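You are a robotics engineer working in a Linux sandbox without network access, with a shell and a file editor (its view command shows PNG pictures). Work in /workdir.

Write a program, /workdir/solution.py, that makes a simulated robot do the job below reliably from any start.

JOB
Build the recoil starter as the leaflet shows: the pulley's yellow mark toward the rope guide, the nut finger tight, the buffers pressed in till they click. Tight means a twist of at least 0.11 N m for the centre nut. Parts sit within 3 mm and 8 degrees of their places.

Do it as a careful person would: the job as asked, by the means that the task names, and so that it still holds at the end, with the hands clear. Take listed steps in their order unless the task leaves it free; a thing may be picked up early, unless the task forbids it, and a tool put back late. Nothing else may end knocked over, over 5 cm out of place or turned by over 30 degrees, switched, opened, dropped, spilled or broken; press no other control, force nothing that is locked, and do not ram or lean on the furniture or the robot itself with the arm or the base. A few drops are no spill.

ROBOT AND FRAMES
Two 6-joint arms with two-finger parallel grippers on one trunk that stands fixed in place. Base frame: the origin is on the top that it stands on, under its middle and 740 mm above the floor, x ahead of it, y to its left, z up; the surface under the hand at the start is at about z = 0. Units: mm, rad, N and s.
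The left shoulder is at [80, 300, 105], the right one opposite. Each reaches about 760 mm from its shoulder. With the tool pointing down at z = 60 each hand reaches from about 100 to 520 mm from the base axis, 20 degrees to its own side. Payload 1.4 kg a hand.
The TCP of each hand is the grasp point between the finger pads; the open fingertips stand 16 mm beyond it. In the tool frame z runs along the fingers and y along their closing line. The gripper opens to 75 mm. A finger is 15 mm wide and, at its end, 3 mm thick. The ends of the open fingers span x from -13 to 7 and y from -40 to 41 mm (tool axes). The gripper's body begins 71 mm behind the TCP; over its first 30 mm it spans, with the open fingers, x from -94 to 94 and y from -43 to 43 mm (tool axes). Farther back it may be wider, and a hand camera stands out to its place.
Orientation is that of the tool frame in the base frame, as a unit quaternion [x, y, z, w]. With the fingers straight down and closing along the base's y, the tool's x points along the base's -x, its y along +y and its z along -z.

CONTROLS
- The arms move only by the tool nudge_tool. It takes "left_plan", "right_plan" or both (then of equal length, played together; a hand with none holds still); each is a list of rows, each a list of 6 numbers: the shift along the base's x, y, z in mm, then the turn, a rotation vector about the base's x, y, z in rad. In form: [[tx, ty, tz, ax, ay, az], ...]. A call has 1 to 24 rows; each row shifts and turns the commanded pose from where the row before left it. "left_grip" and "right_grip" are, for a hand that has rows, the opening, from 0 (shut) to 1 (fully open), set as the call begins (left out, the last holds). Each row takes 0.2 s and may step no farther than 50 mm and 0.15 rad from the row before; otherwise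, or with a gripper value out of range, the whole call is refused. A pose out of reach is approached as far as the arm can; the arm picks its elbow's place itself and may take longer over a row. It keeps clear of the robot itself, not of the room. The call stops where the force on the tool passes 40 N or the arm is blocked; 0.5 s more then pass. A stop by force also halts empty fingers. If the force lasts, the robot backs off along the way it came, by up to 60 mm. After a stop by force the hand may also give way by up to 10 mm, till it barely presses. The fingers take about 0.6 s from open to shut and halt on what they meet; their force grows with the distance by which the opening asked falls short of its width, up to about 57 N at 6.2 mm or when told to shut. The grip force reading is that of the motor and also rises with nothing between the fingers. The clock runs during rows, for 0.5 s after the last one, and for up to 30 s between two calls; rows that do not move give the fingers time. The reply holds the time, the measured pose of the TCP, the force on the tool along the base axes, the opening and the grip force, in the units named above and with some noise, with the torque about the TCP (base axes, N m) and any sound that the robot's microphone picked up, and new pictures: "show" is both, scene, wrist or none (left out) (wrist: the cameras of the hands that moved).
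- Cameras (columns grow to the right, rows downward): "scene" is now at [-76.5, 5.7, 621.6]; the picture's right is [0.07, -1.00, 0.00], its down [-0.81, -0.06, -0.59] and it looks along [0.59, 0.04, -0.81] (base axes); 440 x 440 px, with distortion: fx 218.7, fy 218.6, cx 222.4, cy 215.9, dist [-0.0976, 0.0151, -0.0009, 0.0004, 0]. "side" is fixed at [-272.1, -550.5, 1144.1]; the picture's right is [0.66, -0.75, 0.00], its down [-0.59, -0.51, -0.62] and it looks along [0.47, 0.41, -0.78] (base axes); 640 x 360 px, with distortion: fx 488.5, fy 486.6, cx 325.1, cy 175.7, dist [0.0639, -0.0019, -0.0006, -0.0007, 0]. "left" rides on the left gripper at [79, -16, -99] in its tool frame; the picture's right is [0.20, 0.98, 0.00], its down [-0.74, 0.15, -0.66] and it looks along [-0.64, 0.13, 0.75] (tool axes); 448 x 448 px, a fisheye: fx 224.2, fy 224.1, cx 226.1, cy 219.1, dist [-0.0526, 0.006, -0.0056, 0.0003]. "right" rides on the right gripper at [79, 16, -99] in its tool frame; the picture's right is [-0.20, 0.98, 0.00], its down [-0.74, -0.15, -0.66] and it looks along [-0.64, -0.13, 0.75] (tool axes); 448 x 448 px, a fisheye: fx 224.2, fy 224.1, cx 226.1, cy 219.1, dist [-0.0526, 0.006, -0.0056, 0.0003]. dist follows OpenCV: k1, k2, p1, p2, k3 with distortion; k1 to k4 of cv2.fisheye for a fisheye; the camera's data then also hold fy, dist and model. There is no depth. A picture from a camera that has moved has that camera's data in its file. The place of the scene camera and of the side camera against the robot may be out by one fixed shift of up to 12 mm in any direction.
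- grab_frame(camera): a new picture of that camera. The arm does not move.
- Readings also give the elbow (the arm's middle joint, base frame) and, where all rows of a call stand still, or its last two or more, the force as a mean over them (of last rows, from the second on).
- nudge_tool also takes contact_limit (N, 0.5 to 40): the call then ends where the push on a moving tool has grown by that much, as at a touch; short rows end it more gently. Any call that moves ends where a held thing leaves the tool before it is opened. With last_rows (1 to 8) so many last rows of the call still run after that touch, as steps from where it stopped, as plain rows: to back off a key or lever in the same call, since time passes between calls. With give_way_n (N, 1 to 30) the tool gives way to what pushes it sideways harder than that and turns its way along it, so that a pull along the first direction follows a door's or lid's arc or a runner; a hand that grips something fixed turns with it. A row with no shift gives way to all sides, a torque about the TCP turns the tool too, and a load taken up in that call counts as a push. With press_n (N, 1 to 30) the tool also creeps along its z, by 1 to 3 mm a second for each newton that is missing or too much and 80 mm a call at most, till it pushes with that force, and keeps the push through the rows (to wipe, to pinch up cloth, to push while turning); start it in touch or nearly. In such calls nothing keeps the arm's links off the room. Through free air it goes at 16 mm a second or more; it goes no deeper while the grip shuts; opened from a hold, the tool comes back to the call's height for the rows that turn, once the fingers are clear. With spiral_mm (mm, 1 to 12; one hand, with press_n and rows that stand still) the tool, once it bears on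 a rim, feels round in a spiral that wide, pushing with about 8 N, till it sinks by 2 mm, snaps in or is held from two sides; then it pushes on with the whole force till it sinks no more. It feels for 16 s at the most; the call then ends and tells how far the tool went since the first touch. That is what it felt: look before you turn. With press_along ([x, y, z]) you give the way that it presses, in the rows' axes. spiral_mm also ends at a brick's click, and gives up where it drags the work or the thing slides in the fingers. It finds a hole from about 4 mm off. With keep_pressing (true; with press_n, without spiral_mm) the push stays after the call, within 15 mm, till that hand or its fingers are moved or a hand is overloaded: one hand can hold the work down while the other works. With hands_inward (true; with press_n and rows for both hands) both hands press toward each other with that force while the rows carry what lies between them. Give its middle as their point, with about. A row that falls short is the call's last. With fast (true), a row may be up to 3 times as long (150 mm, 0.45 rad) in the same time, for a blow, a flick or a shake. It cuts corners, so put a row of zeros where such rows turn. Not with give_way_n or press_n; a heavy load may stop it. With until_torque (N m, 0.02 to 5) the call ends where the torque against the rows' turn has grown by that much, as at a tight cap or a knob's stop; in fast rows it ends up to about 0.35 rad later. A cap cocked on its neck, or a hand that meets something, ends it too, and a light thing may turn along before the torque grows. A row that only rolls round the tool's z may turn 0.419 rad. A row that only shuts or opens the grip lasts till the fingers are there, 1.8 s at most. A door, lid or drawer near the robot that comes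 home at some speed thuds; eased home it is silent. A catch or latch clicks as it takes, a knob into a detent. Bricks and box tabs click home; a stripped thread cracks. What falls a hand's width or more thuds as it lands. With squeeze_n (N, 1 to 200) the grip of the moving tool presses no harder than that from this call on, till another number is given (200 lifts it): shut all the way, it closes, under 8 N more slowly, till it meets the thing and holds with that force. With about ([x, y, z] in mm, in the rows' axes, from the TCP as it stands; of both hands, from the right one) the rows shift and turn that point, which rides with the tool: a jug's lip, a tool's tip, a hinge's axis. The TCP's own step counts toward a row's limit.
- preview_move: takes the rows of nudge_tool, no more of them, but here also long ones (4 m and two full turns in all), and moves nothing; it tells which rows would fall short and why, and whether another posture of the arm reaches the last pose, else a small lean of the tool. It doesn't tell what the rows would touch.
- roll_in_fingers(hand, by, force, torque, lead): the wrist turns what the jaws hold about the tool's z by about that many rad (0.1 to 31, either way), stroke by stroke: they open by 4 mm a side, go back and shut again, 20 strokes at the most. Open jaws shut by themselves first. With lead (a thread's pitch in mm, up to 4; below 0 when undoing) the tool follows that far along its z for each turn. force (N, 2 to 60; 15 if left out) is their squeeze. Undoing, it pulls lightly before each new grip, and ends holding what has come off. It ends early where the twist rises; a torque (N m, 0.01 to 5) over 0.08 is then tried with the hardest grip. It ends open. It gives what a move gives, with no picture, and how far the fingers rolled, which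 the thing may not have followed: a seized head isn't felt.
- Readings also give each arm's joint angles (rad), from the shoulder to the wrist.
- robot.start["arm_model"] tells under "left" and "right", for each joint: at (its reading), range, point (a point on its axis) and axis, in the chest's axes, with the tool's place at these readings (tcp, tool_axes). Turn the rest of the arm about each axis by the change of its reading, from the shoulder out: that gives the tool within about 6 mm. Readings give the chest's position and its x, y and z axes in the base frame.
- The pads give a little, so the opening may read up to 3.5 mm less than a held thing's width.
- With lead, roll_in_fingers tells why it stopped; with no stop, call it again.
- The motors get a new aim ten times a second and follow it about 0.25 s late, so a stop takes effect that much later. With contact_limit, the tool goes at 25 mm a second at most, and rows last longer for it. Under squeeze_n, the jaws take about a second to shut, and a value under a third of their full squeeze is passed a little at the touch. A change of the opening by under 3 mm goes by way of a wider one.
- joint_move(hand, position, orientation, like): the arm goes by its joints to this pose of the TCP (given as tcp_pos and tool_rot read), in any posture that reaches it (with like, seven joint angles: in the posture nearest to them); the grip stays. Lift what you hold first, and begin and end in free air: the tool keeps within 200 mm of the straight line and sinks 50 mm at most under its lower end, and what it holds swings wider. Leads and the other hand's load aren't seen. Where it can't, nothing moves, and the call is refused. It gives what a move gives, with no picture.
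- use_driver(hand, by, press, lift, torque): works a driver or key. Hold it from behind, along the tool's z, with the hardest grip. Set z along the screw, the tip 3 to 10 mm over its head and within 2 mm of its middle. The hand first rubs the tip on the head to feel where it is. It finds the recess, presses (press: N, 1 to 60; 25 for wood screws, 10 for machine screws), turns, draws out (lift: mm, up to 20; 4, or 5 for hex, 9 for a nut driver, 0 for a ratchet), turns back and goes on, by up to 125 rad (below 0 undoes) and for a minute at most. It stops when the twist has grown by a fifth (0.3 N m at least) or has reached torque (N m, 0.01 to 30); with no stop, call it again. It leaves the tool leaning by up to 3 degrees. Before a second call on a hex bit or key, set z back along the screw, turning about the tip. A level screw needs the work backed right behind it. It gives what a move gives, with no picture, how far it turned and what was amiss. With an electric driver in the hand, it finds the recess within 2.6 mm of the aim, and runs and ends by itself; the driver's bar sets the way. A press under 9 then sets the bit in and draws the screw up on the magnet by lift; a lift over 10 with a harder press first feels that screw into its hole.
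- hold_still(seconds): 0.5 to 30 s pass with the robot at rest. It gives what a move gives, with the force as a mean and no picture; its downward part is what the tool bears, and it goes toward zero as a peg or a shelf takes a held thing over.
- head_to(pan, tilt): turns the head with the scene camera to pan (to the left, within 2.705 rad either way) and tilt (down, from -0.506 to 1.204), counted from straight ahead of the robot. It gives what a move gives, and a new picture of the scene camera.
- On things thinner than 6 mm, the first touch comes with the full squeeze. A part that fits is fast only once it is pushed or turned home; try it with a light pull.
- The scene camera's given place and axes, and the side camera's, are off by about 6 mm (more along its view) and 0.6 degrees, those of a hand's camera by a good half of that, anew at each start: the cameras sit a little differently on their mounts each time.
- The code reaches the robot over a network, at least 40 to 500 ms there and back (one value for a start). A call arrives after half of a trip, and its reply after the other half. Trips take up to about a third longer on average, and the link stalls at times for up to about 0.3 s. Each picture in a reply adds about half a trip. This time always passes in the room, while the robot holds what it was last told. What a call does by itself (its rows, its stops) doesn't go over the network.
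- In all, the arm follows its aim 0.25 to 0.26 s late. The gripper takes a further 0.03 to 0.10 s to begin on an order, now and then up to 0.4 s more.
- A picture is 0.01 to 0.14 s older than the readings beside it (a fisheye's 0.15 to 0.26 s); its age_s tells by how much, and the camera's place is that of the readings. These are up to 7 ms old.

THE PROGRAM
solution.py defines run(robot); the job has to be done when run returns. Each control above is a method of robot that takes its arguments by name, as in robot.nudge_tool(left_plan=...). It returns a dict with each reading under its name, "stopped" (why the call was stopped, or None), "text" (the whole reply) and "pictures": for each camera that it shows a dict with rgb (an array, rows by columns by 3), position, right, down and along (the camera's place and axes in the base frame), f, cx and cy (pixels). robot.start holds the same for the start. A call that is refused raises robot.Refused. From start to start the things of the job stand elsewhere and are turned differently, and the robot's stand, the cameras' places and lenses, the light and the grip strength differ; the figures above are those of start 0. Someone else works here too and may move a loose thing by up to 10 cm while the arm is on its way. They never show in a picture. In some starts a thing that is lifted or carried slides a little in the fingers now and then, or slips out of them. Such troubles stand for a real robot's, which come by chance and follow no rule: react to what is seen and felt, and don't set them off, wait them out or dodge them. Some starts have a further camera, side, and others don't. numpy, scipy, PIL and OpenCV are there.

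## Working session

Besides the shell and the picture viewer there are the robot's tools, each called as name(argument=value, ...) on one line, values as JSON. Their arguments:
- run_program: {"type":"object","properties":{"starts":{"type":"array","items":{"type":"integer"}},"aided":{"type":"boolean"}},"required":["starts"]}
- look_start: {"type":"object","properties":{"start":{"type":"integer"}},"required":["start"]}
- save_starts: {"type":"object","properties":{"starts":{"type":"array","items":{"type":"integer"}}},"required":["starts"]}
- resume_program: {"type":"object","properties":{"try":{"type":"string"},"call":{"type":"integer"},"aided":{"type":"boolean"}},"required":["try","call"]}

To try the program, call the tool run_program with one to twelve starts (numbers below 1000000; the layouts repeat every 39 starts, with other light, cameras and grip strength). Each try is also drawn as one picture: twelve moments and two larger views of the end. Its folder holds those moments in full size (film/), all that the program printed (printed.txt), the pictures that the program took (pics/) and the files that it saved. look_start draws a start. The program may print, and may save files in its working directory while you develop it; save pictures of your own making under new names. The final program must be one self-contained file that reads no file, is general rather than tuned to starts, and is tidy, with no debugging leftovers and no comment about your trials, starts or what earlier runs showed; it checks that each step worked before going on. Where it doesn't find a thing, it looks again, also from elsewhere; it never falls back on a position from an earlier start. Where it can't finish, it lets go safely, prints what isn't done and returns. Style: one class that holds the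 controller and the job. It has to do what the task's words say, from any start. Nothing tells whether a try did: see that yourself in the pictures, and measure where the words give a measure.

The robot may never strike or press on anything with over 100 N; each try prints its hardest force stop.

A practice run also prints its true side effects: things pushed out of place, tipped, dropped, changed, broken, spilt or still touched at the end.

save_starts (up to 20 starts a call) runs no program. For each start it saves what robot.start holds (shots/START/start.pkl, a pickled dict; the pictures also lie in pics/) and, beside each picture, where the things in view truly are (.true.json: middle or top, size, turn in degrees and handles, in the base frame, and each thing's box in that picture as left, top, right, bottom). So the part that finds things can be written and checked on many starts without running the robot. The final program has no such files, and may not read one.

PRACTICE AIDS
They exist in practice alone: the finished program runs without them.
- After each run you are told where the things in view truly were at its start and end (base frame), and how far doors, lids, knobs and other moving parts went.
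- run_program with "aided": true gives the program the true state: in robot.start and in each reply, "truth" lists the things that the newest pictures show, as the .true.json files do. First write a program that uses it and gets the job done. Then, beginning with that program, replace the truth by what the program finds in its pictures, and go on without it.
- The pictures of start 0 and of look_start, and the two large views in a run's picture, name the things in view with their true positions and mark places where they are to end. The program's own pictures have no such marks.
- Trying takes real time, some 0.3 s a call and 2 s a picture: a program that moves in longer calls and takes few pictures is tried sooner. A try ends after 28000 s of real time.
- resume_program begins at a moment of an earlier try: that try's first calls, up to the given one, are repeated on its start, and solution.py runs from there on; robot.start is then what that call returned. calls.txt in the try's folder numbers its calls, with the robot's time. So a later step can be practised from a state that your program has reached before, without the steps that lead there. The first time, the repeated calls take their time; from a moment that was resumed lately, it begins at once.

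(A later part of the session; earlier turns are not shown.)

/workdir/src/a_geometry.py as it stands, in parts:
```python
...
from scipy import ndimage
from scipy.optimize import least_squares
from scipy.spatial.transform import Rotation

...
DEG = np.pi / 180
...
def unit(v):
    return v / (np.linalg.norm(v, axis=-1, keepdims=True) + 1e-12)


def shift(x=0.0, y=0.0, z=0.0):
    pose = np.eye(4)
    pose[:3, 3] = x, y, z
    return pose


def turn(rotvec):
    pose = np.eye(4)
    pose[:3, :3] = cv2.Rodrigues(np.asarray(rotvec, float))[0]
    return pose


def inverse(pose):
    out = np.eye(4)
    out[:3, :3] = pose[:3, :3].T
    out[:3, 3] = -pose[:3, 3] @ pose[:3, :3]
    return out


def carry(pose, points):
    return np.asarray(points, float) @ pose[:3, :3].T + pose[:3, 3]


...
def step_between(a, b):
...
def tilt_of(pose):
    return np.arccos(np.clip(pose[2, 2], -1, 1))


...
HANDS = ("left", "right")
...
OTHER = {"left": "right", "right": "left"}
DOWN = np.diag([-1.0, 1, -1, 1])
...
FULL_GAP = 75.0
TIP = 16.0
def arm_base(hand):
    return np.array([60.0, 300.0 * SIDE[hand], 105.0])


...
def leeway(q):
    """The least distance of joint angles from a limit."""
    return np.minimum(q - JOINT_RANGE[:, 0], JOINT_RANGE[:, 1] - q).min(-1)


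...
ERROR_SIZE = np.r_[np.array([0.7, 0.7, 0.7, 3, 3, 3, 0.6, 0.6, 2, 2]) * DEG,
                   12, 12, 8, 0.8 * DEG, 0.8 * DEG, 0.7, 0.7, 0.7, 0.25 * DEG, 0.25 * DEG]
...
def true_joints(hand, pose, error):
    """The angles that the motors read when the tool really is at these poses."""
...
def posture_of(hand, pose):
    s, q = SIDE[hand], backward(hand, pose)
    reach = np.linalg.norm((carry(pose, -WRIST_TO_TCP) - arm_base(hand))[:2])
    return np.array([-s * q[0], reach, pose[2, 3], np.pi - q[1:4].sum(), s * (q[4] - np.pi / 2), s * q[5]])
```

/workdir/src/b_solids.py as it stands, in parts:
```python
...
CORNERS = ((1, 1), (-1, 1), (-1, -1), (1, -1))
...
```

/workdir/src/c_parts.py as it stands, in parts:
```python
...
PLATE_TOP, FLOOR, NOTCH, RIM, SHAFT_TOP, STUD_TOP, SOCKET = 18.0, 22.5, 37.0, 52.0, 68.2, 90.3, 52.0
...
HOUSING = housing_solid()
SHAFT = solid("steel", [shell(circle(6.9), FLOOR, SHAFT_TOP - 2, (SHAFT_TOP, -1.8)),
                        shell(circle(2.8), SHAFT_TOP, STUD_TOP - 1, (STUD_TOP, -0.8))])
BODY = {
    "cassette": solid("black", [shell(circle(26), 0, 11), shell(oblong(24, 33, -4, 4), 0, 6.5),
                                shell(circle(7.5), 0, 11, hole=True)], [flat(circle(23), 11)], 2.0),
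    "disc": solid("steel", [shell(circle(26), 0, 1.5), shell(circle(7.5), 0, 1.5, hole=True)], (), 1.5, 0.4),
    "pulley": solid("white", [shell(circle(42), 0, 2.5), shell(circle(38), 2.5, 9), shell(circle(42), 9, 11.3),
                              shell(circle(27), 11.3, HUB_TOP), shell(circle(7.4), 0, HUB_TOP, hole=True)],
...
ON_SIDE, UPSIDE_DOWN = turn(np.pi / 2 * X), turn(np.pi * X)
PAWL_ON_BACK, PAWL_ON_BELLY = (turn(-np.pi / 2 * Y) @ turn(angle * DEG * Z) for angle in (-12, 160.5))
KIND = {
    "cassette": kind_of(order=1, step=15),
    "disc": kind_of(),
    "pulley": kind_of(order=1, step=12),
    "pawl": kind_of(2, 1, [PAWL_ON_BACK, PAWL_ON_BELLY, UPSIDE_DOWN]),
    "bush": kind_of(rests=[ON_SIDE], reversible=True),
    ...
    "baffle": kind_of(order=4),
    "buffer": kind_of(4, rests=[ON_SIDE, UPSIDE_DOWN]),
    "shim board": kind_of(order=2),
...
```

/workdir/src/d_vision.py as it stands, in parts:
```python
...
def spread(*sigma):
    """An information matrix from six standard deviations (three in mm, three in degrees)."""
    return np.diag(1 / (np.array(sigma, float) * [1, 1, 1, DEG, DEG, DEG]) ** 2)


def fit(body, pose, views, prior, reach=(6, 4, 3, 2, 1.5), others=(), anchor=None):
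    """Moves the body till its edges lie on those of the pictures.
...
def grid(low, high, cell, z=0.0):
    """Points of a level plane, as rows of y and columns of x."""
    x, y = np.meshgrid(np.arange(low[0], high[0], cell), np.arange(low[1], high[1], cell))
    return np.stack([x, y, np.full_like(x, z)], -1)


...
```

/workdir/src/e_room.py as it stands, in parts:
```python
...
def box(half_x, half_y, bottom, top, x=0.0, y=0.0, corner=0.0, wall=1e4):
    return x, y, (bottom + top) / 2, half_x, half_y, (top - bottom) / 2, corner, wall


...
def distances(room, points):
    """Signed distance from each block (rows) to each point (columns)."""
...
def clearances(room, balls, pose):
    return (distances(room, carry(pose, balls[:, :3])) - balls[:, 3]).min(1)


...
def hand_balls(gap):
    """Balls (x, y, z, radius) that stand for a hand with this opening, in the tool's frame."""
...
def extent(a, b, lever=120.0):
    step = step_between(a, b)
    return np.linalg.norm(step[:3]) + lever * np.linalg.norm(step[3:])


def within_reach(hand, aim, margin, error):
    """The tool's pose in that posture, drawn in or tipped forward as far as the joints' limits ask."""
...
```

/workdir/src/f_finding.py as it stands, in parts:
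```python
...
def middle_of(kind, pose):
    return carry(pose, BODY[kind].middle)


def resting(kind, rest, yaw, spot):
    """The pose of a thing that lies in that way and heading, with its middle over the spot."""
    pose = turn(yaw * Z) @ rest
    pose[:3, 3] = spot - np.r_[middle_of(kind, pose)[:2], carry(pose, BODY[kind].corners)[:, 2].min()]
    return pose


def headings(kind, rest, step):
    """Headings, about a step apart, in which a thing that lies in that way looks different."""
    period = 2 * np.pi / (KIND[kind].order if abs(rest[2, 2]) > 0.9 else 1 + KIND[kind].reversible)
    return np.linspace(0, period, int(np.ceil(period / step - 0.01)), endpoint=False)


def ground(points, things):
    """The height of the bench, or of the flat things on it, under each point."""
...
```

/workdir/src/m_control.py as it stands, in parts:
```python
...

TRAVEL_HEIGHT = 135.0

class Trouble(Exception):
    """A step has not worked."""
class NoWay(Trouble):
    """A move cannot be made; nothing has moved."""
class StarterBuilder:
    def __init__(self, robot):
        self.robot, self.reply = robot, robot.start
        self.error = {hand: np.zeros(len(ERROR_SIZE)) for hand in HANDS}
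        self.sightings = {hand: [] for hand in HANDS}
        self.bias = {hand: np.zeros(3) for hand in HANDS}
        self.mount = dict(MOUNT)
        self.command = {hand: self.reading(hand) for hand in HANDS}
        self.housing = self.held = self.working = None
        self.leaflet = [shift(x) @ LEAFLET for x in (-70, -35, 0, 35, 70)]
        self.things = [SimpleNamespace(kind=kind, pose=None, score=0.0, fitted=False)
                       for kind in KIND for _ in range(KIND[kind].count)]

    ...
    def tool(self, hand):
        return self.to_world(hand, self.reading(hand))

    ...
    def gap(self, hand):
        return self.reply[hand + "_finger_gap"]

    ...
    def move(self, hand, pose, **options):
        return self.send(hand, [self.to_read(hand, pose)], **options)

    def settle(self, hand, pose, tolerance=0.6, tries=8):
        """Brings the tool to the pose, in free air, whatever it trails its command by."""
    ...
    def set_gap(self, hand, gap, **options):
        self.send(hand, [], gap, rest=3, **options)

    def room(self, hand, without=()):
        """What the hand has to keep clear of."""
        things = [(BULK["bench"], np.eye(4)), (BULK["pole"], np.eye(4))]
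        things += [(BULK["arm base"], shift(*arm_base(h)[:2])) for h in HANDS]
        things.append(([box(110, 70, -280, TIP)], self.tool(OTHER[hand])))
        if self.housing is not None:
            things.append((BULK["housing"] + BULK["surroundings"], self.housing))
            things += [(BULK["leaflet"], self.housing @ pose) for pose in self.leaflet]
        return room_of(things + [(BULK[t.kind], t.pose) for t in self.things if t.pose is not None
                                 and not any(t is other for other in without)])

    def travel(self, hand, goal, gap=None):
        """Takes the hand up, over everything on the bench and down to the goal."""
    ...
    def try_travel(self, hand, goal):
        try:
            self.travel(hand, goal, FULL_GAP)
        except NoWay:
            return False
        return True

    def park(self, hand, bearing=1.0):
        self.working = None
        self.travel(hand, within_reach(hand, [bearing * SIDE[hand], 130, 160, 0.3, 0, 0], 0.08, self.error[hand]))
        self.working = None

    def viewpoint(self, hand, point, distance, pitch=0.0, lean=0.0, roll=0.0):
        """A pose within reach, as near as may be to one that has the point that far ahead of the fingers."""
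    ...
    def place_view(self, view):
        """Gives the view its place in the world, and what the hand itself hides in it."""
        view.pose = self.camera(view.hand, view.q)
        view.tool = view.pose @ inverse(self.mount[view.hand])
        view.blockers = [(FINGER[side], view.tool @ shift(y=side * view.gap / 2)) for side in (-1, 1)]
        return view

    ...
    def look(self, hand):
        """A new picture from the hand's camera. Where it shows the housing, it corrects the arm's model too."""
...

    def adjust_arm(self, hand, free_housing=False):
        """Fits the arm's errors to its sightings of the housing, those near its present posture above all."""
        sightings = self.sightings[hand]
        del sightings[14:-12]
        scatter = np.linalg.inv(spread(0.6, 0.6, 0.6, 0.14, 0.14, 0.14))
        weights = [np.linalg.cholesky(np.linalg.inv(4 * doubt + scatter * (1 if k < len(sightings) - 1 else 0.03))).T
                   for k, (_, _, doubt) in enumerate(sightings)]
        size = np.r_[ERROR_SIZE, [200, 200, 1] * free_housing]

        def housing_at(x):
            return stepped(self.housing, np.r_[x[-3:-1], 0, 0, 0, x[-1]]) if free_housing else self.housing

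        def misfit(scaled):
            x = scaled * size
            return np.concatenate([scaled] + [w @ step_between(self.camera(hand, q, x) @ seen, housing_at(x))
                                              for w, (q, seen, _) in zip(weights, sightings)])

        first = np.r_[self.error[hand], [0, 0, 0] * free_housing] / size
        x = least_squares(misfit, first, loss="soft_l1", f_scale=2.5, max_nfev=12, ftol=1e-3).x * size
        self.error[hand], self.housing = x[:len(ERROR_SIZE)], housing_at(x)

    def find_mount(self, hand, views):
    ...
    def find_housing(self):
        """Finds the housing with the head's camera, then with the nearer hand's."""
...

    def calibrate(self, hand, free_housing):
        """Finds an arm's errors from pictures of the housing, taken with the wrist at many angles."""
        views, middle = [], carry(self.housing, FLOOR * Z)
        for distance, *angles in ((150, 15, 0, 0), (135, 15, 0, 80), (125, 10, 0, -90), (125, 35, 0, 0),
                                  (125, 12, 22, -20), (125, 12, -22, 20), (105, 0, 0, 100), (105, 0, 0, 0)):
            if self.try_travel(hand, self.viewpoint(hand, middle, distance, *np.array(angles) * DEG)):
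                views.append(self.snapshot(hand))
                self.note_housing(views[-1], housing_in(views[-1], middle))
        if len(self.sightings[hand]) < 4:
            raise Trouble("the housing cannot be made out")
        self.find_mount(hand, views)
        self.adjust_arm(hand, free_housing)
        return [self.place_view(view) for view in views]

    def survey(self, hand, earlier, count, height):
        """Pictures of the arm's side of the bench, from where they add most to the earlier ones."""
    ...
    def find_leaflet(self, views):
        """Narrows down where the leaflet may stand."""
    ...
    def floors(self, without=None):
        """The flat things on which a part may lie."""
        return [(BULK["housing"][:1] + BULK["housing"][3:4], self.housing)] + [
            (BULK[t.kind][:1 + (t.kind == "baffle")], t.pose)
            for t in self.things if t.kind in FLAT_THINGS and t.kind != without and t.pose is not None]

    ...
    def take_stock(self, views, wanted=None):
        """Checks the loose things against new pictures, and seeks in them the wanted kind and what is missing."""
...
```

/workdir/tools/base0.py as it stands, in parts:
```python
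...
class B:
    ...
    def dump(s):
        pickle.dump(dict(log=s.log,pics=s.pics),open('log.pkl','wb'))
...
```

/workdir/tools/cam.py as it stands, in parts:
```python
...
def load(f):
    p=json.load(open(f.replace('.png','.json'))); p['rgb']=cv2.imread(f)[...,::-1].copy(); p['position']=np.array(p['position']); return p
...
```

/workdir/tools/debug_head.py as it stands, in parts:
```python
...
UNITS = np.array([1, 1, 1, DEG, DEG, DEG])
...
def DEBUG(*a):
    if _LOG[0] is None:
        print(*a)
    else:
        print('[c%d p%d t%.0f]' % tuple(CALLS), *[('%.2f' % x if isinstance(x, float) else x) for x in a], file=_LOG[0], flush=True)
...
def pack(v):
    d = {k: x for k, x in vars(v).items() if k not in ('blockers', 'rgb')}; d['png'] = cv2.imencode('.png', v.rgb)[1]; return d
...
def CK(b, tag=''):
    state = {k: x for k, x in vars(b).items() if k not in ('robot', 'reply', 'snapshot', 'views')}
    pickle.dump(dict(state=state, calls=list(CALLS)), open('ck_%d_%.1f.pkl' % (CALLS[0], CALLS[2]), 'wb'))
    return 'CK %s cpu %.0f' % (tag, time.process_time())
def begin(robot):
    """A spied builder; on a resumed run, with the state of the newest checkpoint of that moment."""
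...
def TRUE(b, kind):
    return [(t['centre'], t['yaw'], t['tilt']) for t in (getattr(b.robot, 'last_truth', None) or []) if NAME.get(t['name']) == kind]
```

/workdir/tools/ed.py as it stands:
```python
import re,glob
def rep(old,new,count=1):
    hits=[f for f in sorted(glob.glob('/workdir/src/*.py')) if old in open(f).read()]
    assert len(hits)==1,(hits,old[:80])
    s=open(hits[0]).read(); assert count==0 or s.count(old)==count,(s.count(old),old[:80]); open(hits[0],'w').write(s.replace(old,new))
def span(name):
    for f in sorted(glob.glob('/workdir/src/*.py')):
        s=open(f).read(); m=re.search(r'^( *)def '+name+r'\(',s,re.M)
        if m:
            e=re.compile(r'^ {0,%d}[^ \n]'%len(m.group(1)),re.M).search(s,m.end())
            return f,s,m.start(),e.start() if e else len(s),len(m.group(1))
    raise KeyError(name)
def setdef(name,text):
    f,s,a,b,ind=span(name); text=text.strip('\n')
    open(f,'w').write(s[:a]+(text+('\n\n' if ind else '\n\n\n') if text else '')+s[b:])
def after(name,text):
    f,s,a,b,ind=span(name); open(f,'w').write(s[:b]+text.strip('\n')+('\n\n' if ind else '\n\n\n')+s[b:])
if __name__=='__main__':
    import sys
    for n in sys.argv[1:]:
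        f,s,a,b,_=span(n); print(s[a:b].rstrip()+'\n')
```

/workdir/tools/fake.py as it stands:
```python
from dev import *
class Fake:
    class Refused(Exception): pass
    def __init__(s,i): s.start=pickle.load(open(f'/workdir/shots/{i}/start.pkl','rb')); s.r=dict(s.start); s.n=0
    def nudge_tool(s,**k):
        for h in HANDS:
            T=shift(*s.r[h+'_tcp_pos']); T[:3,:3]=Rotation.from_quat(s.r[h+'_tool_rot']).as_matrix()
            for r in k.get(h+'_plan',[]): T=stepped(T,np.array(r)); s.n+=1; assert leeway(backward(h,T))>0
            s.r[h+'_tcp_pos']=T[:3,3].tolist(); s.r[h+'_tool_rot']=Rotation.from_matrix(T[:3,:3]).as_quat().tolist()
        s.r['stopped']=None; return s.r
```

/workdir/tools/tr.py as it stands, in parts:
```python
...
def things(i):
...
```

```bash
cd /workdir
cat > src/g_grasps.py <<'EOF'
# ---------------------------------------------------------------- grasps, and ways from one place to another

STEEPEST = 36 * DEG


def grasps(centre, width, reach, pitches, spins=(0,), frame=np.eye(4)):
    """Ways to hold a part round a centre, with the fingertips reaching that far past it."""
    found = []
    for spin, pitch in itertools.product(np.array(spins) * DEG, np.array(pitches) * DEG):
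        depth = max(2.5, (reach - 5.5 * abs(np.sin(pitch))) / np.cos(pitch))
        pose = shift(*centre) @ frame @ turn(spin * Z) @ turn(-pitch * Y) @ DOWN @ shift(-0.7, 0, depth - TIP)
        found.append(SimpleNamespace(pose=pose, width=width, cost=pitch ** 2))
    return found


def symmetries(kind):
    """The turns that leave a part looking the same."""
    flips = [np.eye(4)] + [shift(z=2 * BODY[kind].middle[2]) @ UPSIDE_DOWN] * KIND[kind].reversible
    return np.array([turn(angle * Z) @ flip for flip in flips
                     for angle in np.linspace(0, 2 * np.pi, KIND[kind].order, endpoint=False)])


SLANTS, STEEP = (-24, -12, 0, 12, 24, 36), (-54, 54)
GRASPS = {
    "cassette": grasps((0, 0, 7), 52, 4, SLANTS, [*range(-60, 61, 20), *range(120, 241, 20)]),
    "disc": grasps((0, 0, 0.75), 52, 4.5, SLANTS),
    "pulley": grasps((0, 0, 19), 54, 5, SLANTS, range(0, 360, 20)),
    "pawl": grasps((-2.2, 10.5, 4), 8, 2.5, (-20, 0, 20), (90, 270), inverse(PAWL_ON_BACK)),
    "bush": grasps((0, 0, 6), 19.8, 4, SLANTS) + grasps((0, 0, 5), 19.8, 6, STEEP),
    "retainer": grasps((0, 0, 8.5), 21, 4.5, SLANTS),
    "nut": grasps((0, 0, 8), 13.9, 5, SLANTS, [90]) + grasps((0, 0, 6.5), 16, 6, STEEP),
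    "guide": grasps((0, 0, 13), 15, 5, SLANTS) + grasps((0, 0, 11), 20, 5, STEEP, [90]) + grasps((0, 0, 11), 15, 6, STEEP),
    "baffle": [g for a in range(0, 90, 15)
               for g in grasps(carry(turn(a * DEG * Z), (0, 46.85, 10)), 4.1, 5.5, SLANTS[1:], (a, a + 180))],
    "buffer": grasps((0, 0, 17), 19, 4.5, SLANTS) + grasps((0, 0, 16.5), 19, 6, STEEP)
    + grasps((0, 0, 14), 19, 5.5, (-36, 0, 36), frame=UPSIDE_DOWN),
}


def eased(kind, pose, tools):
    """Tool poses from which the part, tipped a little where the tool would lie too flat, falls into its pose."""
    axis = tools[..., :3, 2]
    excess = np.clip(np.arccos(np.clip(-axis[..., 2], -1, 1)) - STEEPEST, 0, 20 * DEG)
    tips = np.tile(np.eye(4), (*excess.shape, 1, 1))
    turns = unit(np.cross(axis, -Z)) * excess[..., None]
    tips[..., :3, :3] = Rotation.from_rotvec(turns.reshape(-1, 3)).as_matrix().reshape(*excess.shape, 3, 3)
    middle = middle_of(kind, pose)
    tips[..., :3, 3] = middle - tips[..., :3, :3] @ middle + (0.6 * BODY[kind].radius * np.sin(excess))[..., None] * Z
    return tips @ tools


def strain(hand, tools, lift, error):
    """How awkward the arm finds these tool poses and those a lift above them; infinite if out of reach."""
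    spare = np.minimum(*(leeway(true_joints(hand, shift(z=up) @ tools, error)) for up in (0, lift)))
    return np.where(spare > 0.05, 0.02 / np.maximum(spare, 0.05) + 0.5 * (1 + tools[..., 2, 2]), np.inf)


def crowding(room, tool, width):
    """How cramped a grasp is (infinite if the hand has no room), and the opening with which to come and go."""
    options = []
    for margin, cost in ((12, 0), (7, 0.15), (4, 0.6)):
        balls = hand_balls(round(width + margin))
        clear = min(clearances(room, balls, shift(z=up) @ tool).min() for up in (0, 8, 18))
        bulk = clearances(room, balls[balls[:, 2] < -20], tool).min()
        options.append((cost + 0.5 / (clear + 1) + 2 / (bulk + 1) if clear > -0.5 and bulk > 1 else np.inf, width + margin))
        if clear > 2.5 or clear < -6:
            break
    return min(options)


def cheapest_chain(take, leave, goals):
    """The cheapest series of transfers (from, hold, to) from place 0 to a goal, given costs by place and hold."""
    cost, chains = np.r_[0, np.full(len(take) - 1, np.inf)], [[] for _ in take]
    for _ in range(4):
        holding = cost[:, None] + take
        reached, source = holding.min(0) + leave, holding.argmin(0)
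        chains = [chains[source[hold]] + [(source[hold], hold, place)] if reached[place, hold] < cost[place] else chains[place]
                  for place, hold in enumerate(reached.argmin(1))]
        cost = np.minimum(cost, reached.min(1))
    best = min(goals, key=lambda place: cost[place])
    return cost[best], chains[best]


EOF
cat > src/n_handling.py <<'EOF'
    def nearer_hand(self, point):
        return min(HANDS, key=lambda hand: abs(np.linalg.norm((point - arm_base(hand))[:2]) - 250) - 40 * (hand == self.working))

    def views_of(self, point, distance, rolls=(-0.9, 0.9), hand=None):
        """Close pictures of a point from two sides."""
        hand, views = hand or self.nearer_hand(point), []
        for roll in sorted(rolls, key=lambda roll: abs(roll - posture_of(hand, self.tool(hand))[5])):
            for more, pitch in itertools.product((0, 30, 70), (0.1, 0.4)):
                pose = self.viewpoint(hand, point, distance + more, pitch, 0, roll)
                if clearances(self.room(hand), hand_balls(FULL_GAP), pose).min() > 14 and self.try_travel(hand, pose):
                    views.append(self.look(hand))
                    break
        return [self.place_view(view) for view in views]

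    def loose(self, kind):
        return [t for t in self.things if t.kind == kind and t.pose is not None and not t.fitted]

    def locate(self, kind, near=None):
        """A loose part of that kind, just now seen from close by; the one near the point, if one is given."""
        for attempt in range(5):
            known = sorted(self.loose(kind), key=lambda t: -t.score)
            if near is None and known:
                near = middle_of(kind, known[0].pose)
            if near is None:
                views = []
                for hand in sorted(HANDS, key=lambda hand: hand != self.working):
                    views += self.views_of(carry(self.housing, FLOOR * Z), 130, [attempt % 3 - 1], hand)
                    views += self.survey(hand, views, 7, 120 + 50 * (attempt % 2))
                self.take_stock(views, kind)
                continue
            self.take_stock(self.views_of(near, 45 + 0.5 * BODY[kind].radius), kind)
            for thing in sorted(self.loose(kind), key=lambda t: np.linalg.norm(middle_of(kind, t.pose) - near)):
                if np.linalg.norm(middle_of(kind, thing.pose) - near) < 45:
                    DEBUG('located', kind, thing.score, middle_of(kind, thing.pose), 'tilt', tilt_of(thing.pose) / DEG, TRUE(self, kind))
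                    return thing
            if not self.loose(kind):
                self.take_stock(self.views_of(near, 150, (-1.7, 0, 1.7)), kind)
            near = None
        raise Trouble(f"no {kind} is to be found")

    # ------------------------------------------------------------ planning

    def free_spots(self, thing):
        """Clear spots on the bench: near the thing, between the arms, and handy for each arm."""
        points = carry(self.housing, grid((-340, -250), (340, 130), 15.0, 8.0).reshape(-1, 3))
        clear = distances(self.room(None, [thing]), points)[1:].min(0) - BODY[thing.kind].radius
        left, right = (np.linalg.norm((points - arm_base(hand))[:, :2], axis=1) for hand in HANDS)
        between, spots = np.maximum(left, right), []
        cramped = np.where(clear > 8, 3 * np.maximum(75 - clear, 0), np.inf)
        for way in (np.linalg.norm(points - thing.pose[:3, 3], axis=1), between, between, abs(left - 280), abs(right - 280)):
            best = np.argmin(way + cramped)
            if np.isfinite(cramped[best]):
                spots.append(points[best] * [1, 1, 0])
                cramped[np.linalg.norm(points - points[best], axis=1) < 50] = np.inf
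        return spots

    def plan(self, thing, seats, lift):
        """The first of the transfers that bring a thing to one of the seats or, with none, to another spot."""
        kind, room, turns = thing.kind, self.room(None, [thing]), symmetries(thing.kind)
        holds = list(itertools.product(HANDS, GRASPS[kind]))
        in_part = np.array([turns @ grasp.pose for grasp in GRASPS[kind]])
        sunk = carry(thing.pose, BODY[kind].corners)[:, 2].min() - ground(middle_of(kind, thing.pose), self.floors(kind))
        places, tools, costs, gaps = [], ([], []), ([], []), {}

        def add(pose, seat=False):
            places.append(pose)
            for k, poses in enumerate((pose @ in_part, pose @ in_part if seat else eased(kind, pose, pose @ in_part))):
                tools[k].append(np.vstack([poses, poses]))
                cost = np.vstack([strain(hand, poses, lift if seat else HOVER, self.error[hand]) for hand in HANDS])
                extra = [[grasp.cost * (1 + 3 * seat) if k else np.inf if seat else TRANSFER] for _, grasp in holds]
                costs[k].append(np.where(seat | (tools[k][-1][..., 2, 2] < -0.7), cost + extra, np.inf))

        def search(goals):
            least = [np.array([cost.min(1) for cost in side]) for side in costs]
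            while True:
                total, chain = cheapest_chain(*least, goals)
                steps = [(k, place, hold, costs[k][place][hold].argmin())
                         for source, hold, target in chain for k, place in enumerate((source, target))]
                unchecked = [step for step in steps if step not in gaps]
                if not unchecked:
                    return total, steps
                for k, place, hold, way in unchecked:
                    cost, gaps[k, place, hold, way] = crowding(room, tools[k][place][hold, way], holds[hold][1].width)
                    costs[k][place][hold, way] += cost
                    least[k][place, hold] = costs[k][place][hold].min()

        add(shift(z=-sunk * (abs(sunk) < 3)) @ thing.pose)
        for pose in seats:
            add(pose, True)
        goals = range(1, len(places))
        total, steps = search(goals) if seats else (np.inf, [])
        if total > 2 * TRANSFER + 1:
            for spot, rest in itertools.product(self.free_spots(thing), KIND[kind].stands):
                for yaw in headings(kind, rest, 30 * DEG):
                    add(resting(kind, rest, yaw, spot))
            total, steps = search(goals or [k for k, pose in enumerate(places) if extent(pose, thing.pose, 0) > 40 + BODY[kind].radius])
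        DEBUG('plan', kind, total, [(holds[h][0], int(p), int(h) % len(in_part), (posture_of(holds[h][0], tools[k][p][h, w])[3:] / DEG).round(), gaps[k, p, h, w]) for k, p, h, w in steps])
        if not steps:
            raise NoWay(f"there is no way to take the {kind}")
        (_, _, hold, way), (_, place, _, other_way) = steps[:2]
        hand, grasp = holds[hold]
        return SimpleNamespace(hand=hand, grasp=turns[way] @ grasp.pose, width=grasp.width, gaps=[gaps[step] for step in steps[:2]],
                               target=tools[1][place][hold, other_way] @ inverse(turns[way] @ grasp.pose), seated=place in goals)

    # ------------------------------------------------------------ handling

    def others(self, *without):
        """What can hide a part in a close picture."""
        return [(HOUSING, self.housing), (SHAFT, self.housing)] + [
            (BODY[t.kind], t.pose) for t in self.things if t.fitted and not any(t is other for other in without)]

    def pick(self, thing, way):
        """Takes hold of a thing, after a last look at it, and lifts it."""
        hand, body = way.hand, BODY[thing.kind]
        self.travel(hand, shift(z=HOVER) @ thing.pose @ way.grasp, way.gaps[0])
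        seen = fit(body, thing.pose, [self.look(hand)], spread(1.5, 1.5, 0.4, 0.3, 0.3, 2), (5, 4, 3, 2, 1.5), self.others(thing))
        DEBUG('hover', seen.score, seen.count, step_between(thing.pose, seen.pose) / UNITS)
        if seen.score < 0.5 * thing.score:
            raise Trouble(f"the {thing.kind} is no longer in its place")
        thing.pose = seen.pose
        self.settle(hand, shift(z=10) @ thing.pose @ way.grasp, 1.0)
        self.settle(hand, thing.pose @ way.grasp, 0.7, 3)
        in_tool = inverse(self.tool(hand)) @ thing.pose
        self.set_gap(hand, 0, squeeze_n=SQUEEZE)
        DEBUG('gripped', self.gap(hand), self.reply[hand + '_grip_force'], step_between(inverse(way.grasp), in_tool) / UNITS)
        in_tool[1, 3] = inverse(way.grasp)[1, 3]
        if not max(way.width - 4.5, 1) < self.gap(hand) < way.width + 2:
            self.let_go(hand, way.gaps[0])
            raise Trouble(f"the fingers have missed the {thing.kind}")
        self.held = SimpleNamespace(part=thing, hand=hand, pose=in_tool, gap=self.gap(hand))
        self.rise(hand, HOVER)

    def rise(self, hand, height):
        self.move(hand, within_reach(hand, posture_of(hand, shift(z=height) @ self.tool(hand)), 0.01, self.error[hand]), stride=10)

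    def let_go(self, hand, gap):
        self.set_gap(hand, gap)
        self.held = None
        self.rise(hand, HOVER)

    def check_hold(self):
        """Looks how the part lies in the fingers."""
        held = self.held
        view = self.look(held.hand)
        in_tool = SimpleNamespace(**vars(view))
        back = inverse(view.tool)
        in_tool.pose, in_tool.blockers = back @ view.pose, [(body, back @ pose) for body, pose in view.blockers]
        seen = fit(BODY[held.part.kind], held.pose, [in_tool], spread(0.7, 0.3, 0.5, 1, 1.5, 1.5), (5, 4, 3, 2, 1.5),
                   [(body, back @ pose) for body, pose in self.others(held.part)])
        DEBUG('in hand', seen.score, seen.count, step_between(held.pose, seen.pose) / UNITS, 'gap', self.gap(held.hand))
        if self.gap(held.hand) < max(held.gap - 3, 0.6 * held.gap):
            raise Trouble(f"the {held.part.kind} has slipped out of the fingers")
        held.pose = seen.pose

    def lower(self, hand, goal, push=4.0):
        """Goes straight down till the tool is at the goal or held up. Gives the height at which it stays."""
        while True:
            height = self.tool(hand)[2, 3] - goal[2, 3]
            aim = max(height - 10, -push)
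            self.move(hand, shift(z=aim) @ goal, stride=4)
            left = self.tool(hand)[2, 3] - goal[2, 3]
            DEBUG('   lower', aim, step_between(goal, self.tool(hand)) / UNITS, self.reply[hand + '_wrist_force'], self.reply['stopped'])
            if aim == -push or left - aim > 3:
                return left

    def set_down(self, way):
        """Lays the held part on the bench."""
        hand, thing = way.hand, self.held.part
        goal = way.target @ inverse(self.held.pose)
        self.travel(hand, shift(z=HOVER) @ goal)
        self.settle(hand, shift(z=6) @ goal, 2.0)
        self.move(hand, shift(z=self.lower(hand, goal, 1.5)) @ goal)
        self.let_go(hand, way.gaps[1])
        thing.pose = way.target

    def insert(self, way, entry, slack=1.5, offsets=()):
        """Lowers the held part into its seat, trying beside it where it is held up."""
        hand, kind = way.hand, self.held.part.kind
        self.travel(hand, shift(z=entry + 8) @ way.target @ inverse(self.held.pose))
        self.check_hold()
        height = entry
        for x, y, yaw in [(0, 0, 0), *offsets]:
            goal = way.target @ shift(x, y) @ turn(yaw * DEG * Z) @ inverse(self.held.pose)
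            self.settle(hand, shift(z=height + 2.5) @ goal, 0.5, 4)
            height = self.lower(hand, goal)
            DEBUG('insert', kind, (x, y, yaw), height)
            if height < slack:
                return goal
            self.move(hand, shift(z=height + 2.5) @ goal, stride=4)
        raise Trouble(f"the {kind} does not go into its seat")

EOF
./py - <<'EOF'
from ed import *
rep('TRAVEL_HEIGHT = 135.0','TRAVEL_HEIGHT, HOVER = 135.0, 25.0\nSQUEEZE = 35\nTRANSFER = 3.0')
rep('''        things.append(([box(110, 70, -280, TIP)], self.tool(OTHER[hand])))
''','''        if hand:
            things.append(([box(110, 70, -280, TIP)], self.tool(OTHER[hand])))
''')
setdef('kind_of','''
def kind_of(count=1, order=24, rests=(), stands=(np.eye(4),), reversible=False, step=30):
    """order: how often it looks the same in a full turn; rests: turns by which it can lie other than upright;
    stands: those in which it may be laid down."""
    return SimpleNamespace(count=count, order=order, rests=[np.eye(4), *rests], stands=stands, reversible=reversible,
                           step=step * DEG)
''')
rep('kind_of(2, 1, [PAWL_ON_BACK, PAWL_ON_BELLY, UPSIDE_DOWN])','kind_of(2, 1, [PAWL_ON_BACK, PAWL_ON_BELLY, UPSIDE_DOWN], [PAWL_ON_BACK])')
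rep('kind_of(4, rests=[ON_SIDE, UPSIDE_DOWN])','kind_of(4, rests=[ON_SIDE, UPSIDE_DOWN], stands=[ON_SIDE])')
rep('''        first = np.r_[self.error[hand], [0, 0, 0] * free_housing] / size
        x = least_squares(misfit, first, loss="soft_l1", f_scale=2.5, max_nfev=12, ftol=1e-3).x * size
        self.error[hand], self.housing = x[:len(ERROR_SIZE)], housing_at(x)
''','''        x = robust_solution(misfit, np.r_[self.error[hand], [0, 0, 0] * free_housing] / size) * size
        self.error[hand], self.housing = x[:len(ERROR_SIZE)], housing_at(x)
''')
rep('from scipy.optimize import least_squares\n','')
after('tilt_of','''
def robust_solution(misfit, x):
    """Makes a nearly linear misfit small, giving little weight to its outliers."""
    for _ in range(3):
        first = misfit(x)
        slopes = np.array([(misfit(x + 1e-4 * d) - first) / 1e-4 for d in np.eye(len(x))]).T
        step, weight = np.zeros(len(x)), np.ones(len(first))
        for _ in range(8):
            step = np.linalg.lstsq(slopes * weight[:, None], -first * weight, rcond=None)[0]
            weight = (1 + ((first + slopes @ step) / 3) ** 2) ** -0.4
        x = x + step
        if abs(step).max() < 0.3:
            break
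    return x
''')
rep('''    def adjust_arm(self, hand, free_housing=False):
        """Fits the arm's errors to its sightings of the housing, those near its present posture above all."""
        sightings = self.sightings[hand]
''','''    def adjust_arm(self, hand):
        """Fits the arm's errors to its sightings of the housing, to the newest above all."""
        sightings, free_housing = self.sightings[hand], not self.calibrated
''')
rep('def calibrate(self, hand, free_housing):','def calibrate(self, hand):')
rep('''        self.adjust_arm(hand, free_housing)
''','''        self.adjust_arm(hand)
        self.calibrated = True
''')
rep('''        self.housing = self.held = self.working = None
''','''        self.housing = self.held = self.working = None
        self.calibrated = False
''')
EOF
cat > mains/t1.py <<'EOF'

def prepare(b):
    V = []
    for h in HANDS: b.park(h, 0); b.park(h)
    first = b.find_housing()
    for h in (first, OTHER[first]):
        V += b.calibrate(h); V += b.survey(h, V, 7, 170)
        DEBUG(h, b.error[h] / ERROR_SIZE)
    V = [b.place_view(v) for v in V]
    pickle.dump(dict(views=[pack(v) for v in V], state={k: x for k, x in vars(b).items() if k not in ('robot', 'reply', 'snapshot')}), open('survey.pkl', 'wb'))
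    b.find_leaflet(V); b.take_stock(V); DEBUG(CK(b))
RING = [(r * np.cos(a), r * np.sin(a), 0) for r in (1.5, 3) for a in np.arange(6) * np.pi / 3]
def run(robot):
    R, b, resumed = begin(robot); b.calibrated = resumed
    try:
        if not resumed: prepare(b)
        for kind, z, entry, offs in (('cassette', FLOOR, STUD_TOP - FLOOR, [(0, 0, y) for y in (2.5, -2.5, 5, -5)]), ('disc', FLOOR + 11, STUD_TOP - FLOOR - 11, RING), ('pulley', FLOOR + 12.5, STUD_TOP - FLOOR - 12.5, RING)):
            if any(t.kind == kind and t.fitted for t in b.things): continue
            near = None
            while True:
                thing = b.locate(kind, near)
                way = b.plan(thing, [b.housing @ shift(z=z)], entry + 8)
                b.pick(thing, way)
                if way.seated: break
                b.set_down(way); near = middle_of(kind, thing.pose)
            goal = b.insert(way, entry, 1.5, offs)
            b.move(way.hand, goal); b.let_go(way.hand, way.gaps[1]); thing.pose, thing.fitted = way.target, True
            b.rise(way.hand, 50); v = b.look(way.hand)
            f = fit(BODY[kind], thing.pose, [v], spread(.5, .5, 3, 1, 1, 5), others=b.others(thing))
            DEBUG('placed', kind, f.score, step_between(thing.pose, f.pose) / UNITS, TRUE(b, kind)); DEBUG(CK(b))
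    except Exception: print(traceback.format_exc()[-600:])
EOF
./build mains/t1.py; cat > /tmp/t.py <<'EOF'
from dev import *
from fake import Fake
S=pickle.load(open(glob.glob('runs/010_start0/ck_*')[0],'rb')); b=StarterBuilder(Fake(0)); vars(b).update(S['state'])
for t in b.things:
    print(t.kind, t.score, None if t.pose is None else (middle_of(t.kind,t.pose), tilt_of(t.pose)/DEG))
for kind,z,e in (('cassette',22.5,76),('disc',33.5,65),('pulley',35,63),('bush',58.5,40),('retainer',68,30),('nut',90,10),('baffle',52,45)):
    for t in b.loose(kind):
        t0=time.time(); b.plan(t,[b.housing@shift(z=z)],e); print(time.time()-t0)
for t in b.loose('buffer'):
    t0=time.time(); b.plan(t,[b.housing@shift(*(52*np.array(c)),45) for c in CORNERS],20); print(time.time()-t0)
EOF
./py /tmp/t.py
```

```text
1550 solution.pyTraceback (most recent call last):
  File "/tmp/t.py", line 1, in <module>
    from dev import *
  File "/workdir/tools/dev.py", line 3, in <module>
    for f in sorted(glob.glob('/workdir/src/[a-y]_*.py')): exec(compile(open(f).read(),f,'exec'))
                                                                ~~~~~~~^^^^^^^^^^^^^^^^^^^^^^^^^
  File "/workdir/src/n_handling.py", line 1
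    def nearer_hand(self, point):
IndentationError: unexpected indent
```

```bash
cd /workdir; python3 - <<'EOF'
s=open('tools/dev.py').read()
s=s.replace("for f in sorted(glob.glob('/workdir/src/[a-y]_*.py')): exec(compile(open(f).read(),f,'exec'))","_src=''.join(open(f).read() for f in sorted(glob.glob('/workdir/src/[a-y]_*.py'))); open('/tmp/allsrc.py','w').write(_src); exec(compile(_src,'/tmp/allsrc.py','exec'))")
open('tools/dev.py','w').write(s)
EOF
./py /tmp/t.py
```

```text
cassette 0.6218299176449367 (array([166.93, 140.16,   5.26]), np.float64(1.7406131981638926))
disc 0.6685257678782563 (array([279.37, 219.81,  16.79]), np.float64(0.44908210718800706))
pulley 0.5866601387048401 (array([388.72, 326.39,  12.49]), np.float64(0.19698581851309896))
pawl 0.7496061190077621 (array([205.33,  16.85,   4.24]), np.float64(91.61156594489425))
pawl 0.6516243483064262 (array([169.56,   3.08,   3.24]), np.float64(91.90625702361844))
bush 0.32909939256697146 (array([487.07,  45.32,   4.82]), np.float64(0.2530113152631718))
retainer 0.5539781838989173 (array([269.86, 360.17,   4.63]), np.float64(2.300360381093591))
nut 0.6349199448043895 (array([ 393.35, -301.06,    5.61]), np.float64(6.974241835557665))
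guide 0.4975914854794905 (array([422.56, 196.91,   6.29]), np.float64(0.8307913757518341))
baffle 0.6250844234204326 (array([ 443.59, -130.71,    7.43]), np.float64(0.19621164000104296))
buffer 0.7387506566591657 (array([502.7 , 108.39,   9.36]), np.float64(0.939730059948344))
buffer 0.7181097704850584 (array([431.92,   2.28,   8.86]), np.float64(1.3342192133406492))
buffer 0.6679166005236145 (array([362.21, -97.53,   7.8 ]), np.float64(89.66705000664771))
buffer 0.6119380312405476 (array([439.11,  58.52,   8.55]), np.float64(5.936730626398185))
shim board 0.35265698501835147 (array([ 274.11, -267.98,   22.47]), np.float64(3.6654216091812386))
parts board 0.0 None
plan cassette 3.7033732156336163 [('left', 0, 56, array([ 1., -1., 98.]), 64), ('left', 1, 56, array([  0.,   0., 107.]), 64)]
0.08017539978027344
plan disc 3.474251222917429 [('left', 0, 2, array([ 0., -0., 87.]), 64), ('left', 1, 2, array([  0.,   0., -99.]), 64)]
0.12177109718322754
plan pulley 3.5253353095370397 [('left', 0, 27, array([  -2.,  -12., -102.]), 66), ('left', 1, 27, array([10.,  7., 33.]), 66)]
0.0211637020111084
plan bush 4.007911676442043 [('right', 0, 1, array([   5.,   11., -112.]), 31.8), ('right', 1, 1, array([  3., -12., 106.]), 31.8)]
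0.15546369552612305
plan retainer 3.4943375411500077 [('left', 0, 2, array([ 1.,  2., 77.]), 33), ('left', 1, 2, array([  0.,   0., 113.]), 33)]
0.11971735954284668
plan nut 3.6058525802623573 [('right', 0, 3, array([  6.,  -1., -29.]), 25.9), ('right', 1, 3, array([12.,  2., 10.]), 25.9)]
0.02855968475341797
plan baffle 3.4987607920535306 [('right', 0, 26, array([ -0.,  -0., -63.]), 16.1), ('right', 1, 26, array([   0.,   -0., -106.]), 16.1)]
0.11073136329650879
plan buffer 3.670286275697014 [('left', 0, 1, array([  5., -11., 110.]), 31), ('left', 3, 1, array([  0.,  12., -90.]), 31)]
0.060167551040649414
plan buffer 3.617917172405929 [('right', 0, 3, array([ 10.,  -9., -41.]), 31), ('right', 4, 3, array([12., -1., -5.]), 31)]
0.23228073120117188
plan buffer 7.520409272366067 [('right', 0, 6, array([29., 21., 33.]), 31), ('right', 4, 6, array([ -3., -54.,  86.]), 31)]
0.2981412410736084
plan buffer 3.6569475844881447 [('left', 0, 3, array([10., -4.,  9.]), 31), ('left', 3, 3, array([12., -0., -1.]), 31)]
0.13808202743530273
```

run_program(starts=[0,1,2,6], aided=true)

```text
start 0: the program ran to its end; ended at 286 s after 122 calls; force stops 0; side effects: shim board is still touched; picture: runs/011_start0/film.png
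truly, at the start (base frame, mm): spring cassette middle [176.0, 130.0, 6.0], turned -106.0 degrees; spring cover disc middle [292.0, 203.0, 19.0], turned -60.0 degrees; rope pulley middle [407.0, 304.0, 13.0], turned 180.0 degrees; pawl middle [208.0, 5.0, 4.0], turned -99.0 degrees; pawl middle [173.0, -7.0, 4.0], turned 96.0 degrees; friction bush middle [490.0, 20.0, 5.0], turned 124.0 degrees; pawl retainer middle [290.0, 344.0, 6.0], turned 61.0 degrees; rope guide middle [432.0, 173.0, 9.0], turned -143.0 degrees; air baffle middle [439.0, -154.0, 8.0], turned -81.0 degrees; centre nut middle [380.0, -323.0, 6.0], turned -130.0 degrees; corner buffer middle [443.0, 36.0, 11.0], turned 110.0 degrees; corner buffer middle [359.0, -116.0, 9.0], turned -29.0 degrees; corner buffer middle [508.0, 82.0, 11.0], turned 66.0 degrees; corner buffer middle [433.0, -21.0, 11.0], turned 104.0 degrees; shim board middle [292.0, 203.0, 9.0], turned -60.0 degrees; starter parts board middle [249.0, -227.0, 12.0], turned -95.0 degrees
truly, at the end (base frame, mm): spring cassette middle [340.0, 37.0, 28.0], turned -90.0 degrees; spring cover disc middle [292.0, 203.0, 19.0], turned -60.0 degrees; rope pulley middle [407.0, 304.0, 13.0], turned 180.0 degrees; pawl middle [208.0, 5.0, 4.0], turned -99.0 degrees; pawl middle [173.0, -7.0, 4.0], turned 96.0 degrees; friction bush middle [490.0, 20.0, 5.0], turned 124.0 degrees; pawl retainer middle [290.0, 344.0, 6.0], turned 61.0 degrees; rope guide middle [432.0, 173.0, 9.0], turned -143.0 degrees; air baffle middle [439.0, -154.0, 8.0], turned -81.0 degrees; centre nut middle [380.0, -323.0, 6.0], turned -130.0 degrees; corner buffer middle [443.0, 36.0, 11.0], turned 110.0 degrees; corner buffer middle [359.0, -116.0, 9.0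], turned -29.0 degrees; corner buffer middle [508.0, 82.0, 11.0], turned 66.0 degrees; corner buffer middle [433.0, -21.0, 11.0], turned 104.0 degrees; shim board middle [292.0, 203.0, 9.0], turned -60.0 degrees; cylinder barrel middle [255.0, -428.0, 30.0], turned -90.0 degrees
Traceback (most recent call last):
  File "solution.py", line 1542, in run
    b.pick(thing, way)
    ~~~~~~^^^^^^^^^^^^
  File "solution.py", line 1403, in pick
    self.settle(hand, thing.pose @ way.grasp, 0.7, 3)
    ~~~~~~~~~~~^^^^^^^^^^^^^^^^^^^^^^^^^^^^^^^^^^^^^^
  File "solution.py", line 1033, in settle
    raise Trouble("the hand does not get to its place")
<run_path>.Trouble: the hand does not get to its place

start 1: the program ran to its end; ended at 325 s after 148 calls; force stops 0; side effects: shim board is still touched; picture: runs/011_start1/film.png
truly, at the start (base frame, mm): spring cassette middle [407.0, 71.0, 6.0], turned 119.0 degrees; spring cover disc middle [230.0, 34.0, 19.0], turned -83.0 degrees; rope pulley middle [546.0, 136.0, 13.0], turned -102.0 degrees; pawl middle [128.0, -213.0, 4.0], turned -83.0 degrees; pawl middle [136.0, -118.0, 4.0], turned 92.0 degrees; friction bush middle [369.0, -360.0, 7.0], turned -106.0 degrees; pawl retainer middle [336.0, 211.0, 6.0], turned -176.0 degrees; rope guide middle [254.0, 154.0, 9.0], turned 104.0 degrees; air baffle middle [437.0, -356.0, 8.0], turned 93.0 degrees; centre nut middle [459.0, -184.0, 6.0], turned -116.0 degrees; corner buffer middle [507.0, -191.0, 11.0], turned -135.0 degrees; corner buffer middle [460.0, -87.0, 11.0], turned -54.0 degrees; corner buffer middle [221.0, -236.0, 11.0], turned -9.0 degrees; corner buffer middle [116.0, -496.0, 11.0], turned 31.0 degrees; starter parts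 board middle [275.0, -385.0, 12.0], turned -90.0 degrees; starter leaflet middle [639.0, -150.0, 133.0], turned -88.0 degrees
truly, at the end (base frame, mm): spring cassette middle [340.0, -163.0, 29.0], turned -87.0 degrees; spring cover disc middle [230.0, 34.0, 19.0], turned -83.0 degrees; rope pulley middle [546.0, 136.0, 13.0], turned -102.0 degrees; pawl middle [128.0, -213.0, 4.0], turned -83.0 degrees; pawl middle [136.0, -118.0, 4.0], turned 92.0 degrees; friction bush middle [369.0, -360.0, 7.0], turned -106.0 degrees; pawl retainer middle [336.0, 211.0, 6.0], turned -176.0 degrees; rope guide middle [254.0, 154.0, 9.0], turned 104.0 degrees; air baffle middle [437.0, -356.0, 8.0], turned 93.0 degrees; centre nut middle [459.0, -184.0, 6.0], turned -116.0 degrees; corner buffer middle [507.0, -191.0, 11.0], turned -135.0 degrees; corner buffer middle [460.0, -87.0, 11.0], turned -54.0 degrees; corner buffer middle [221.0, -236.0, 11.0], turned -9.0 degrees; corner buffer middle [116.0, -496.0, 11.0], turned 31.0 degrees; shim board middle [230.0, 34.0, 9.0], turned -83.0 degrees; starter parts board middle [275.0, -385.0, 12.0], turned -90.0 degrees
Traceback (most recent call last):
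  File "solution.py", line 1542, in run
    b.pick(thing, way)
    ~~~~~~^^^^^^^^^^^^
  File "solution.py", line 1403, in pick
    self.settle(hand, thing.pose @ way.grasp, 0.7, 3)
    ~~~~~~~~~~~^^^^^^^^^^^^^^^^^^^^^^^^^^^^^^^^^^^^^^
  File "solution.py", line 1033, in settle
    raise Trouble("the hand does not get to its place")
<run_path>.Trouble: the hand does not get to its place

start 2: the program ran to its end; ended at 225 s after 90 calls; force stops 0; side effects: none; picture: runs/011_start2/film.png
truly, at the start (base frame, mm): spring cassette middle [480.0, 109.0, 6.0], turned 142.0 degrees; spring cover disc middle [287.0, 204.0, 19.0], turned -67.0 degrees; rope pulley middle [291.0, 407.0, 13.0], turned 66.0 degrees; pawl middle [360.0, -116.0, 4.0], turned -68.0 degrees; pawl middle [138.0, -46.0, 4.0], turned -142.0 degrees; friction bush middle [365.0, -333.0, 5.0], turned 92.0 degrees; pawl retainer middle [136.0, 67.0, 6.0], turned 86.0 degrees; rope guide middle [161.0, 248.0, 9.0], turned -21.0 degrees; air baffle middle [456.0, -302.0, 8.0], turned -65.0 degrees; centre nut middle [229.0, 16.0, 6.0], turned 39.0 degrees; corner buffer middle [68.0, -87.0, 11.0], turned 71.0 degrees; corner buffer middle [200.0, -165.0, 11.0], turned 112.0 degrees; corner buffer middle [158.0, -232.0, 11.0], turned 125.0 degrees; corner buffer middle [500.0, -96.0, 11.0], turned 86.0 degrees; shim board middle [287.0, 204.0, 9.0], turned -67.0 degrees; base gasket middle [450.0, -460.0, 19.0], turned -90.0 degrees
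truly, at the end (base frame, mm): spring cassette middle [483.0, 108.0, 6.0], turned 140.0 degrees; spring cover disc middle [287.0, 204.0, 19.0], turned -67.0 degrees; rope pulley middle [291.0, 407.0, 13.0], turned 66.0 degrees; pawl middle [360.0, -116.0, 4.0], turned -68.0 degrees; pawl middle [138.0, -46.0, 4.0], turned -142.0 degrees; friction bush middle [365.0, -333.0, 5.0], turned 92.0 degrees; pawl retainer middle [136.0, 67.0, 6.0], turned 86.0 degrees; rope guide middle [161.0, 248.0, 9.0], turned -21.0 degrees; air baffle middle [456.0, -302.0, 8.0], turned -65.0 degrees; centre nut middle [229.0, 16.0, 6.0], turned 39.0 degrees; corner buffer middle [68.0, -87.0, 11.0], turned 71.0 degrees; corner buffer middle [200.0, -165.0, 11.0], turned 112.0 degrees; corner buffer middle [158.0, -232.0, 11.0], turned 125.0 degrees; starter leaflet middle [640.0, 84.0, 133.0], turned -88.0 degrees; cylinder barrel middle [255.0, -428.0, 30.0], turned -90.0 degrees; new piston middle [250.0, -520.0, 18.0], turned -90.0 degrees
Traceback (most recent call last):
  File "solution.py", line 1542, in run
    b.pick(thing, way)
    ~~~~~~^^^^^^^^^^^^
  File "solution.py", line 1410, in pick
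    raise Trouble(f"the fingers have missed the {thing.kind}")
<run_path>.Trouble: the fingers have missed the cassette

start 6: the program ran to its end; ended at 514 s after 241 calls; force stops 0; side effects: recoil shim is still touched; picture: runs/011_start6/film.png
truly, at the start (base frame, mm): spring cassette middle [397.0, 282.0, 6.0], turned 149.0 degrees; spring cover disc middle [112.0, 13.0, 19.0], turned -110.0 degrees; rope pulley middle [413.0, -79.0, 13.0], turned 4.0 degrees; pawl middle [168.0, -132.0, 4.0], turned 116.0 degrees; pawl middle [397.0, 4.0, 4.0], turned -55.0 degrees; friction bush middle [312.0, -282.0, 8.0], turned -58.0 degrees; pawl retainer middle [349.0, 47.0, 6.0], turned 98.0 degrees; rope guide middle [351.0, 182.0, 9.0], turned -137.0 degrees; air baffle middle [370.0, -291.0, 8.0], turned -85.0 degrees; centre nut middle [409.0, -184.0, 6.0], turned -156.0 degrees; corner buffer middle [170.0, -186.0, 11.0], turned 175.0 degrees; corner buffer middle [179.0, -478.0, 11.0], turned -174.0 degrees; corner buffer middle [221.0, -203.0, 18.0], turned 127.0 degrees; corner buffer middle [179.0, -70.0, 11.0], turned 137.0 degrees; starter parts board middle [225.0, -335.0, 12.0], turned -90.0 degrees; starter leaflet middle [588.0, -92.0, 133.0], turned -89.0 degrees
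truly, at the end (base frame, mm): spring cassette middle [291.0, -113.0, 29.0], turned -84.0 degrees; spring cover disc middle [290.0, -110.0, 44.0], turned 129.0 degrees; rope pulley middle [413.0, -79.0, 13.0], turned 4.0 degrees; pawl middle [168.0, -132.0, 4.0], turned 116.0 degrees; pawl middle [397.0, 4.0, 4.0], turned -55.0 degrees; friction bush middle [312.0, -282.0, 8.0], turned -58.0 degrees; pawl retainer middle [349.0, 47.0, 6.0], turned 98.0 degrees; rope guide middle [351.0, 182.0, 9.0], turned -137.0 degrees; air baffle middle [370.0, -291.0, 8.0], turned -85.0 degrees; centre nut middle [409.0, -184.0, 6.0], turned -156.0 degrees; corner buffer middle [170.0, -186.0, 11.0], turned 175.0 degrees; corner buffer middle [179.0, -478.0, 11.0], turned -174.0 degrees; corner buffer middle [221.0, -203.0, 18.0], turned 127.0 degrees; corner buffer middle [179.0, -70.0, 11.0], turned 137.0 degrees; shim board middle [116.0, 11.0, 9.0], turned -111.0 degrees; starter parts board middle [225.0, -335.0, 12.0], turned -90.0 degrees
Traceback (most recent call last):
  File "solution.py", line 1545, in run
    goal = b.insert(way, entry, 1.5, offs)
  File "solution.py", line 1471, in insert
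    raise Trouble(f"the {kind} does not go into its seat")
<run_path>.Trouble: the disc does not go into its seat
```

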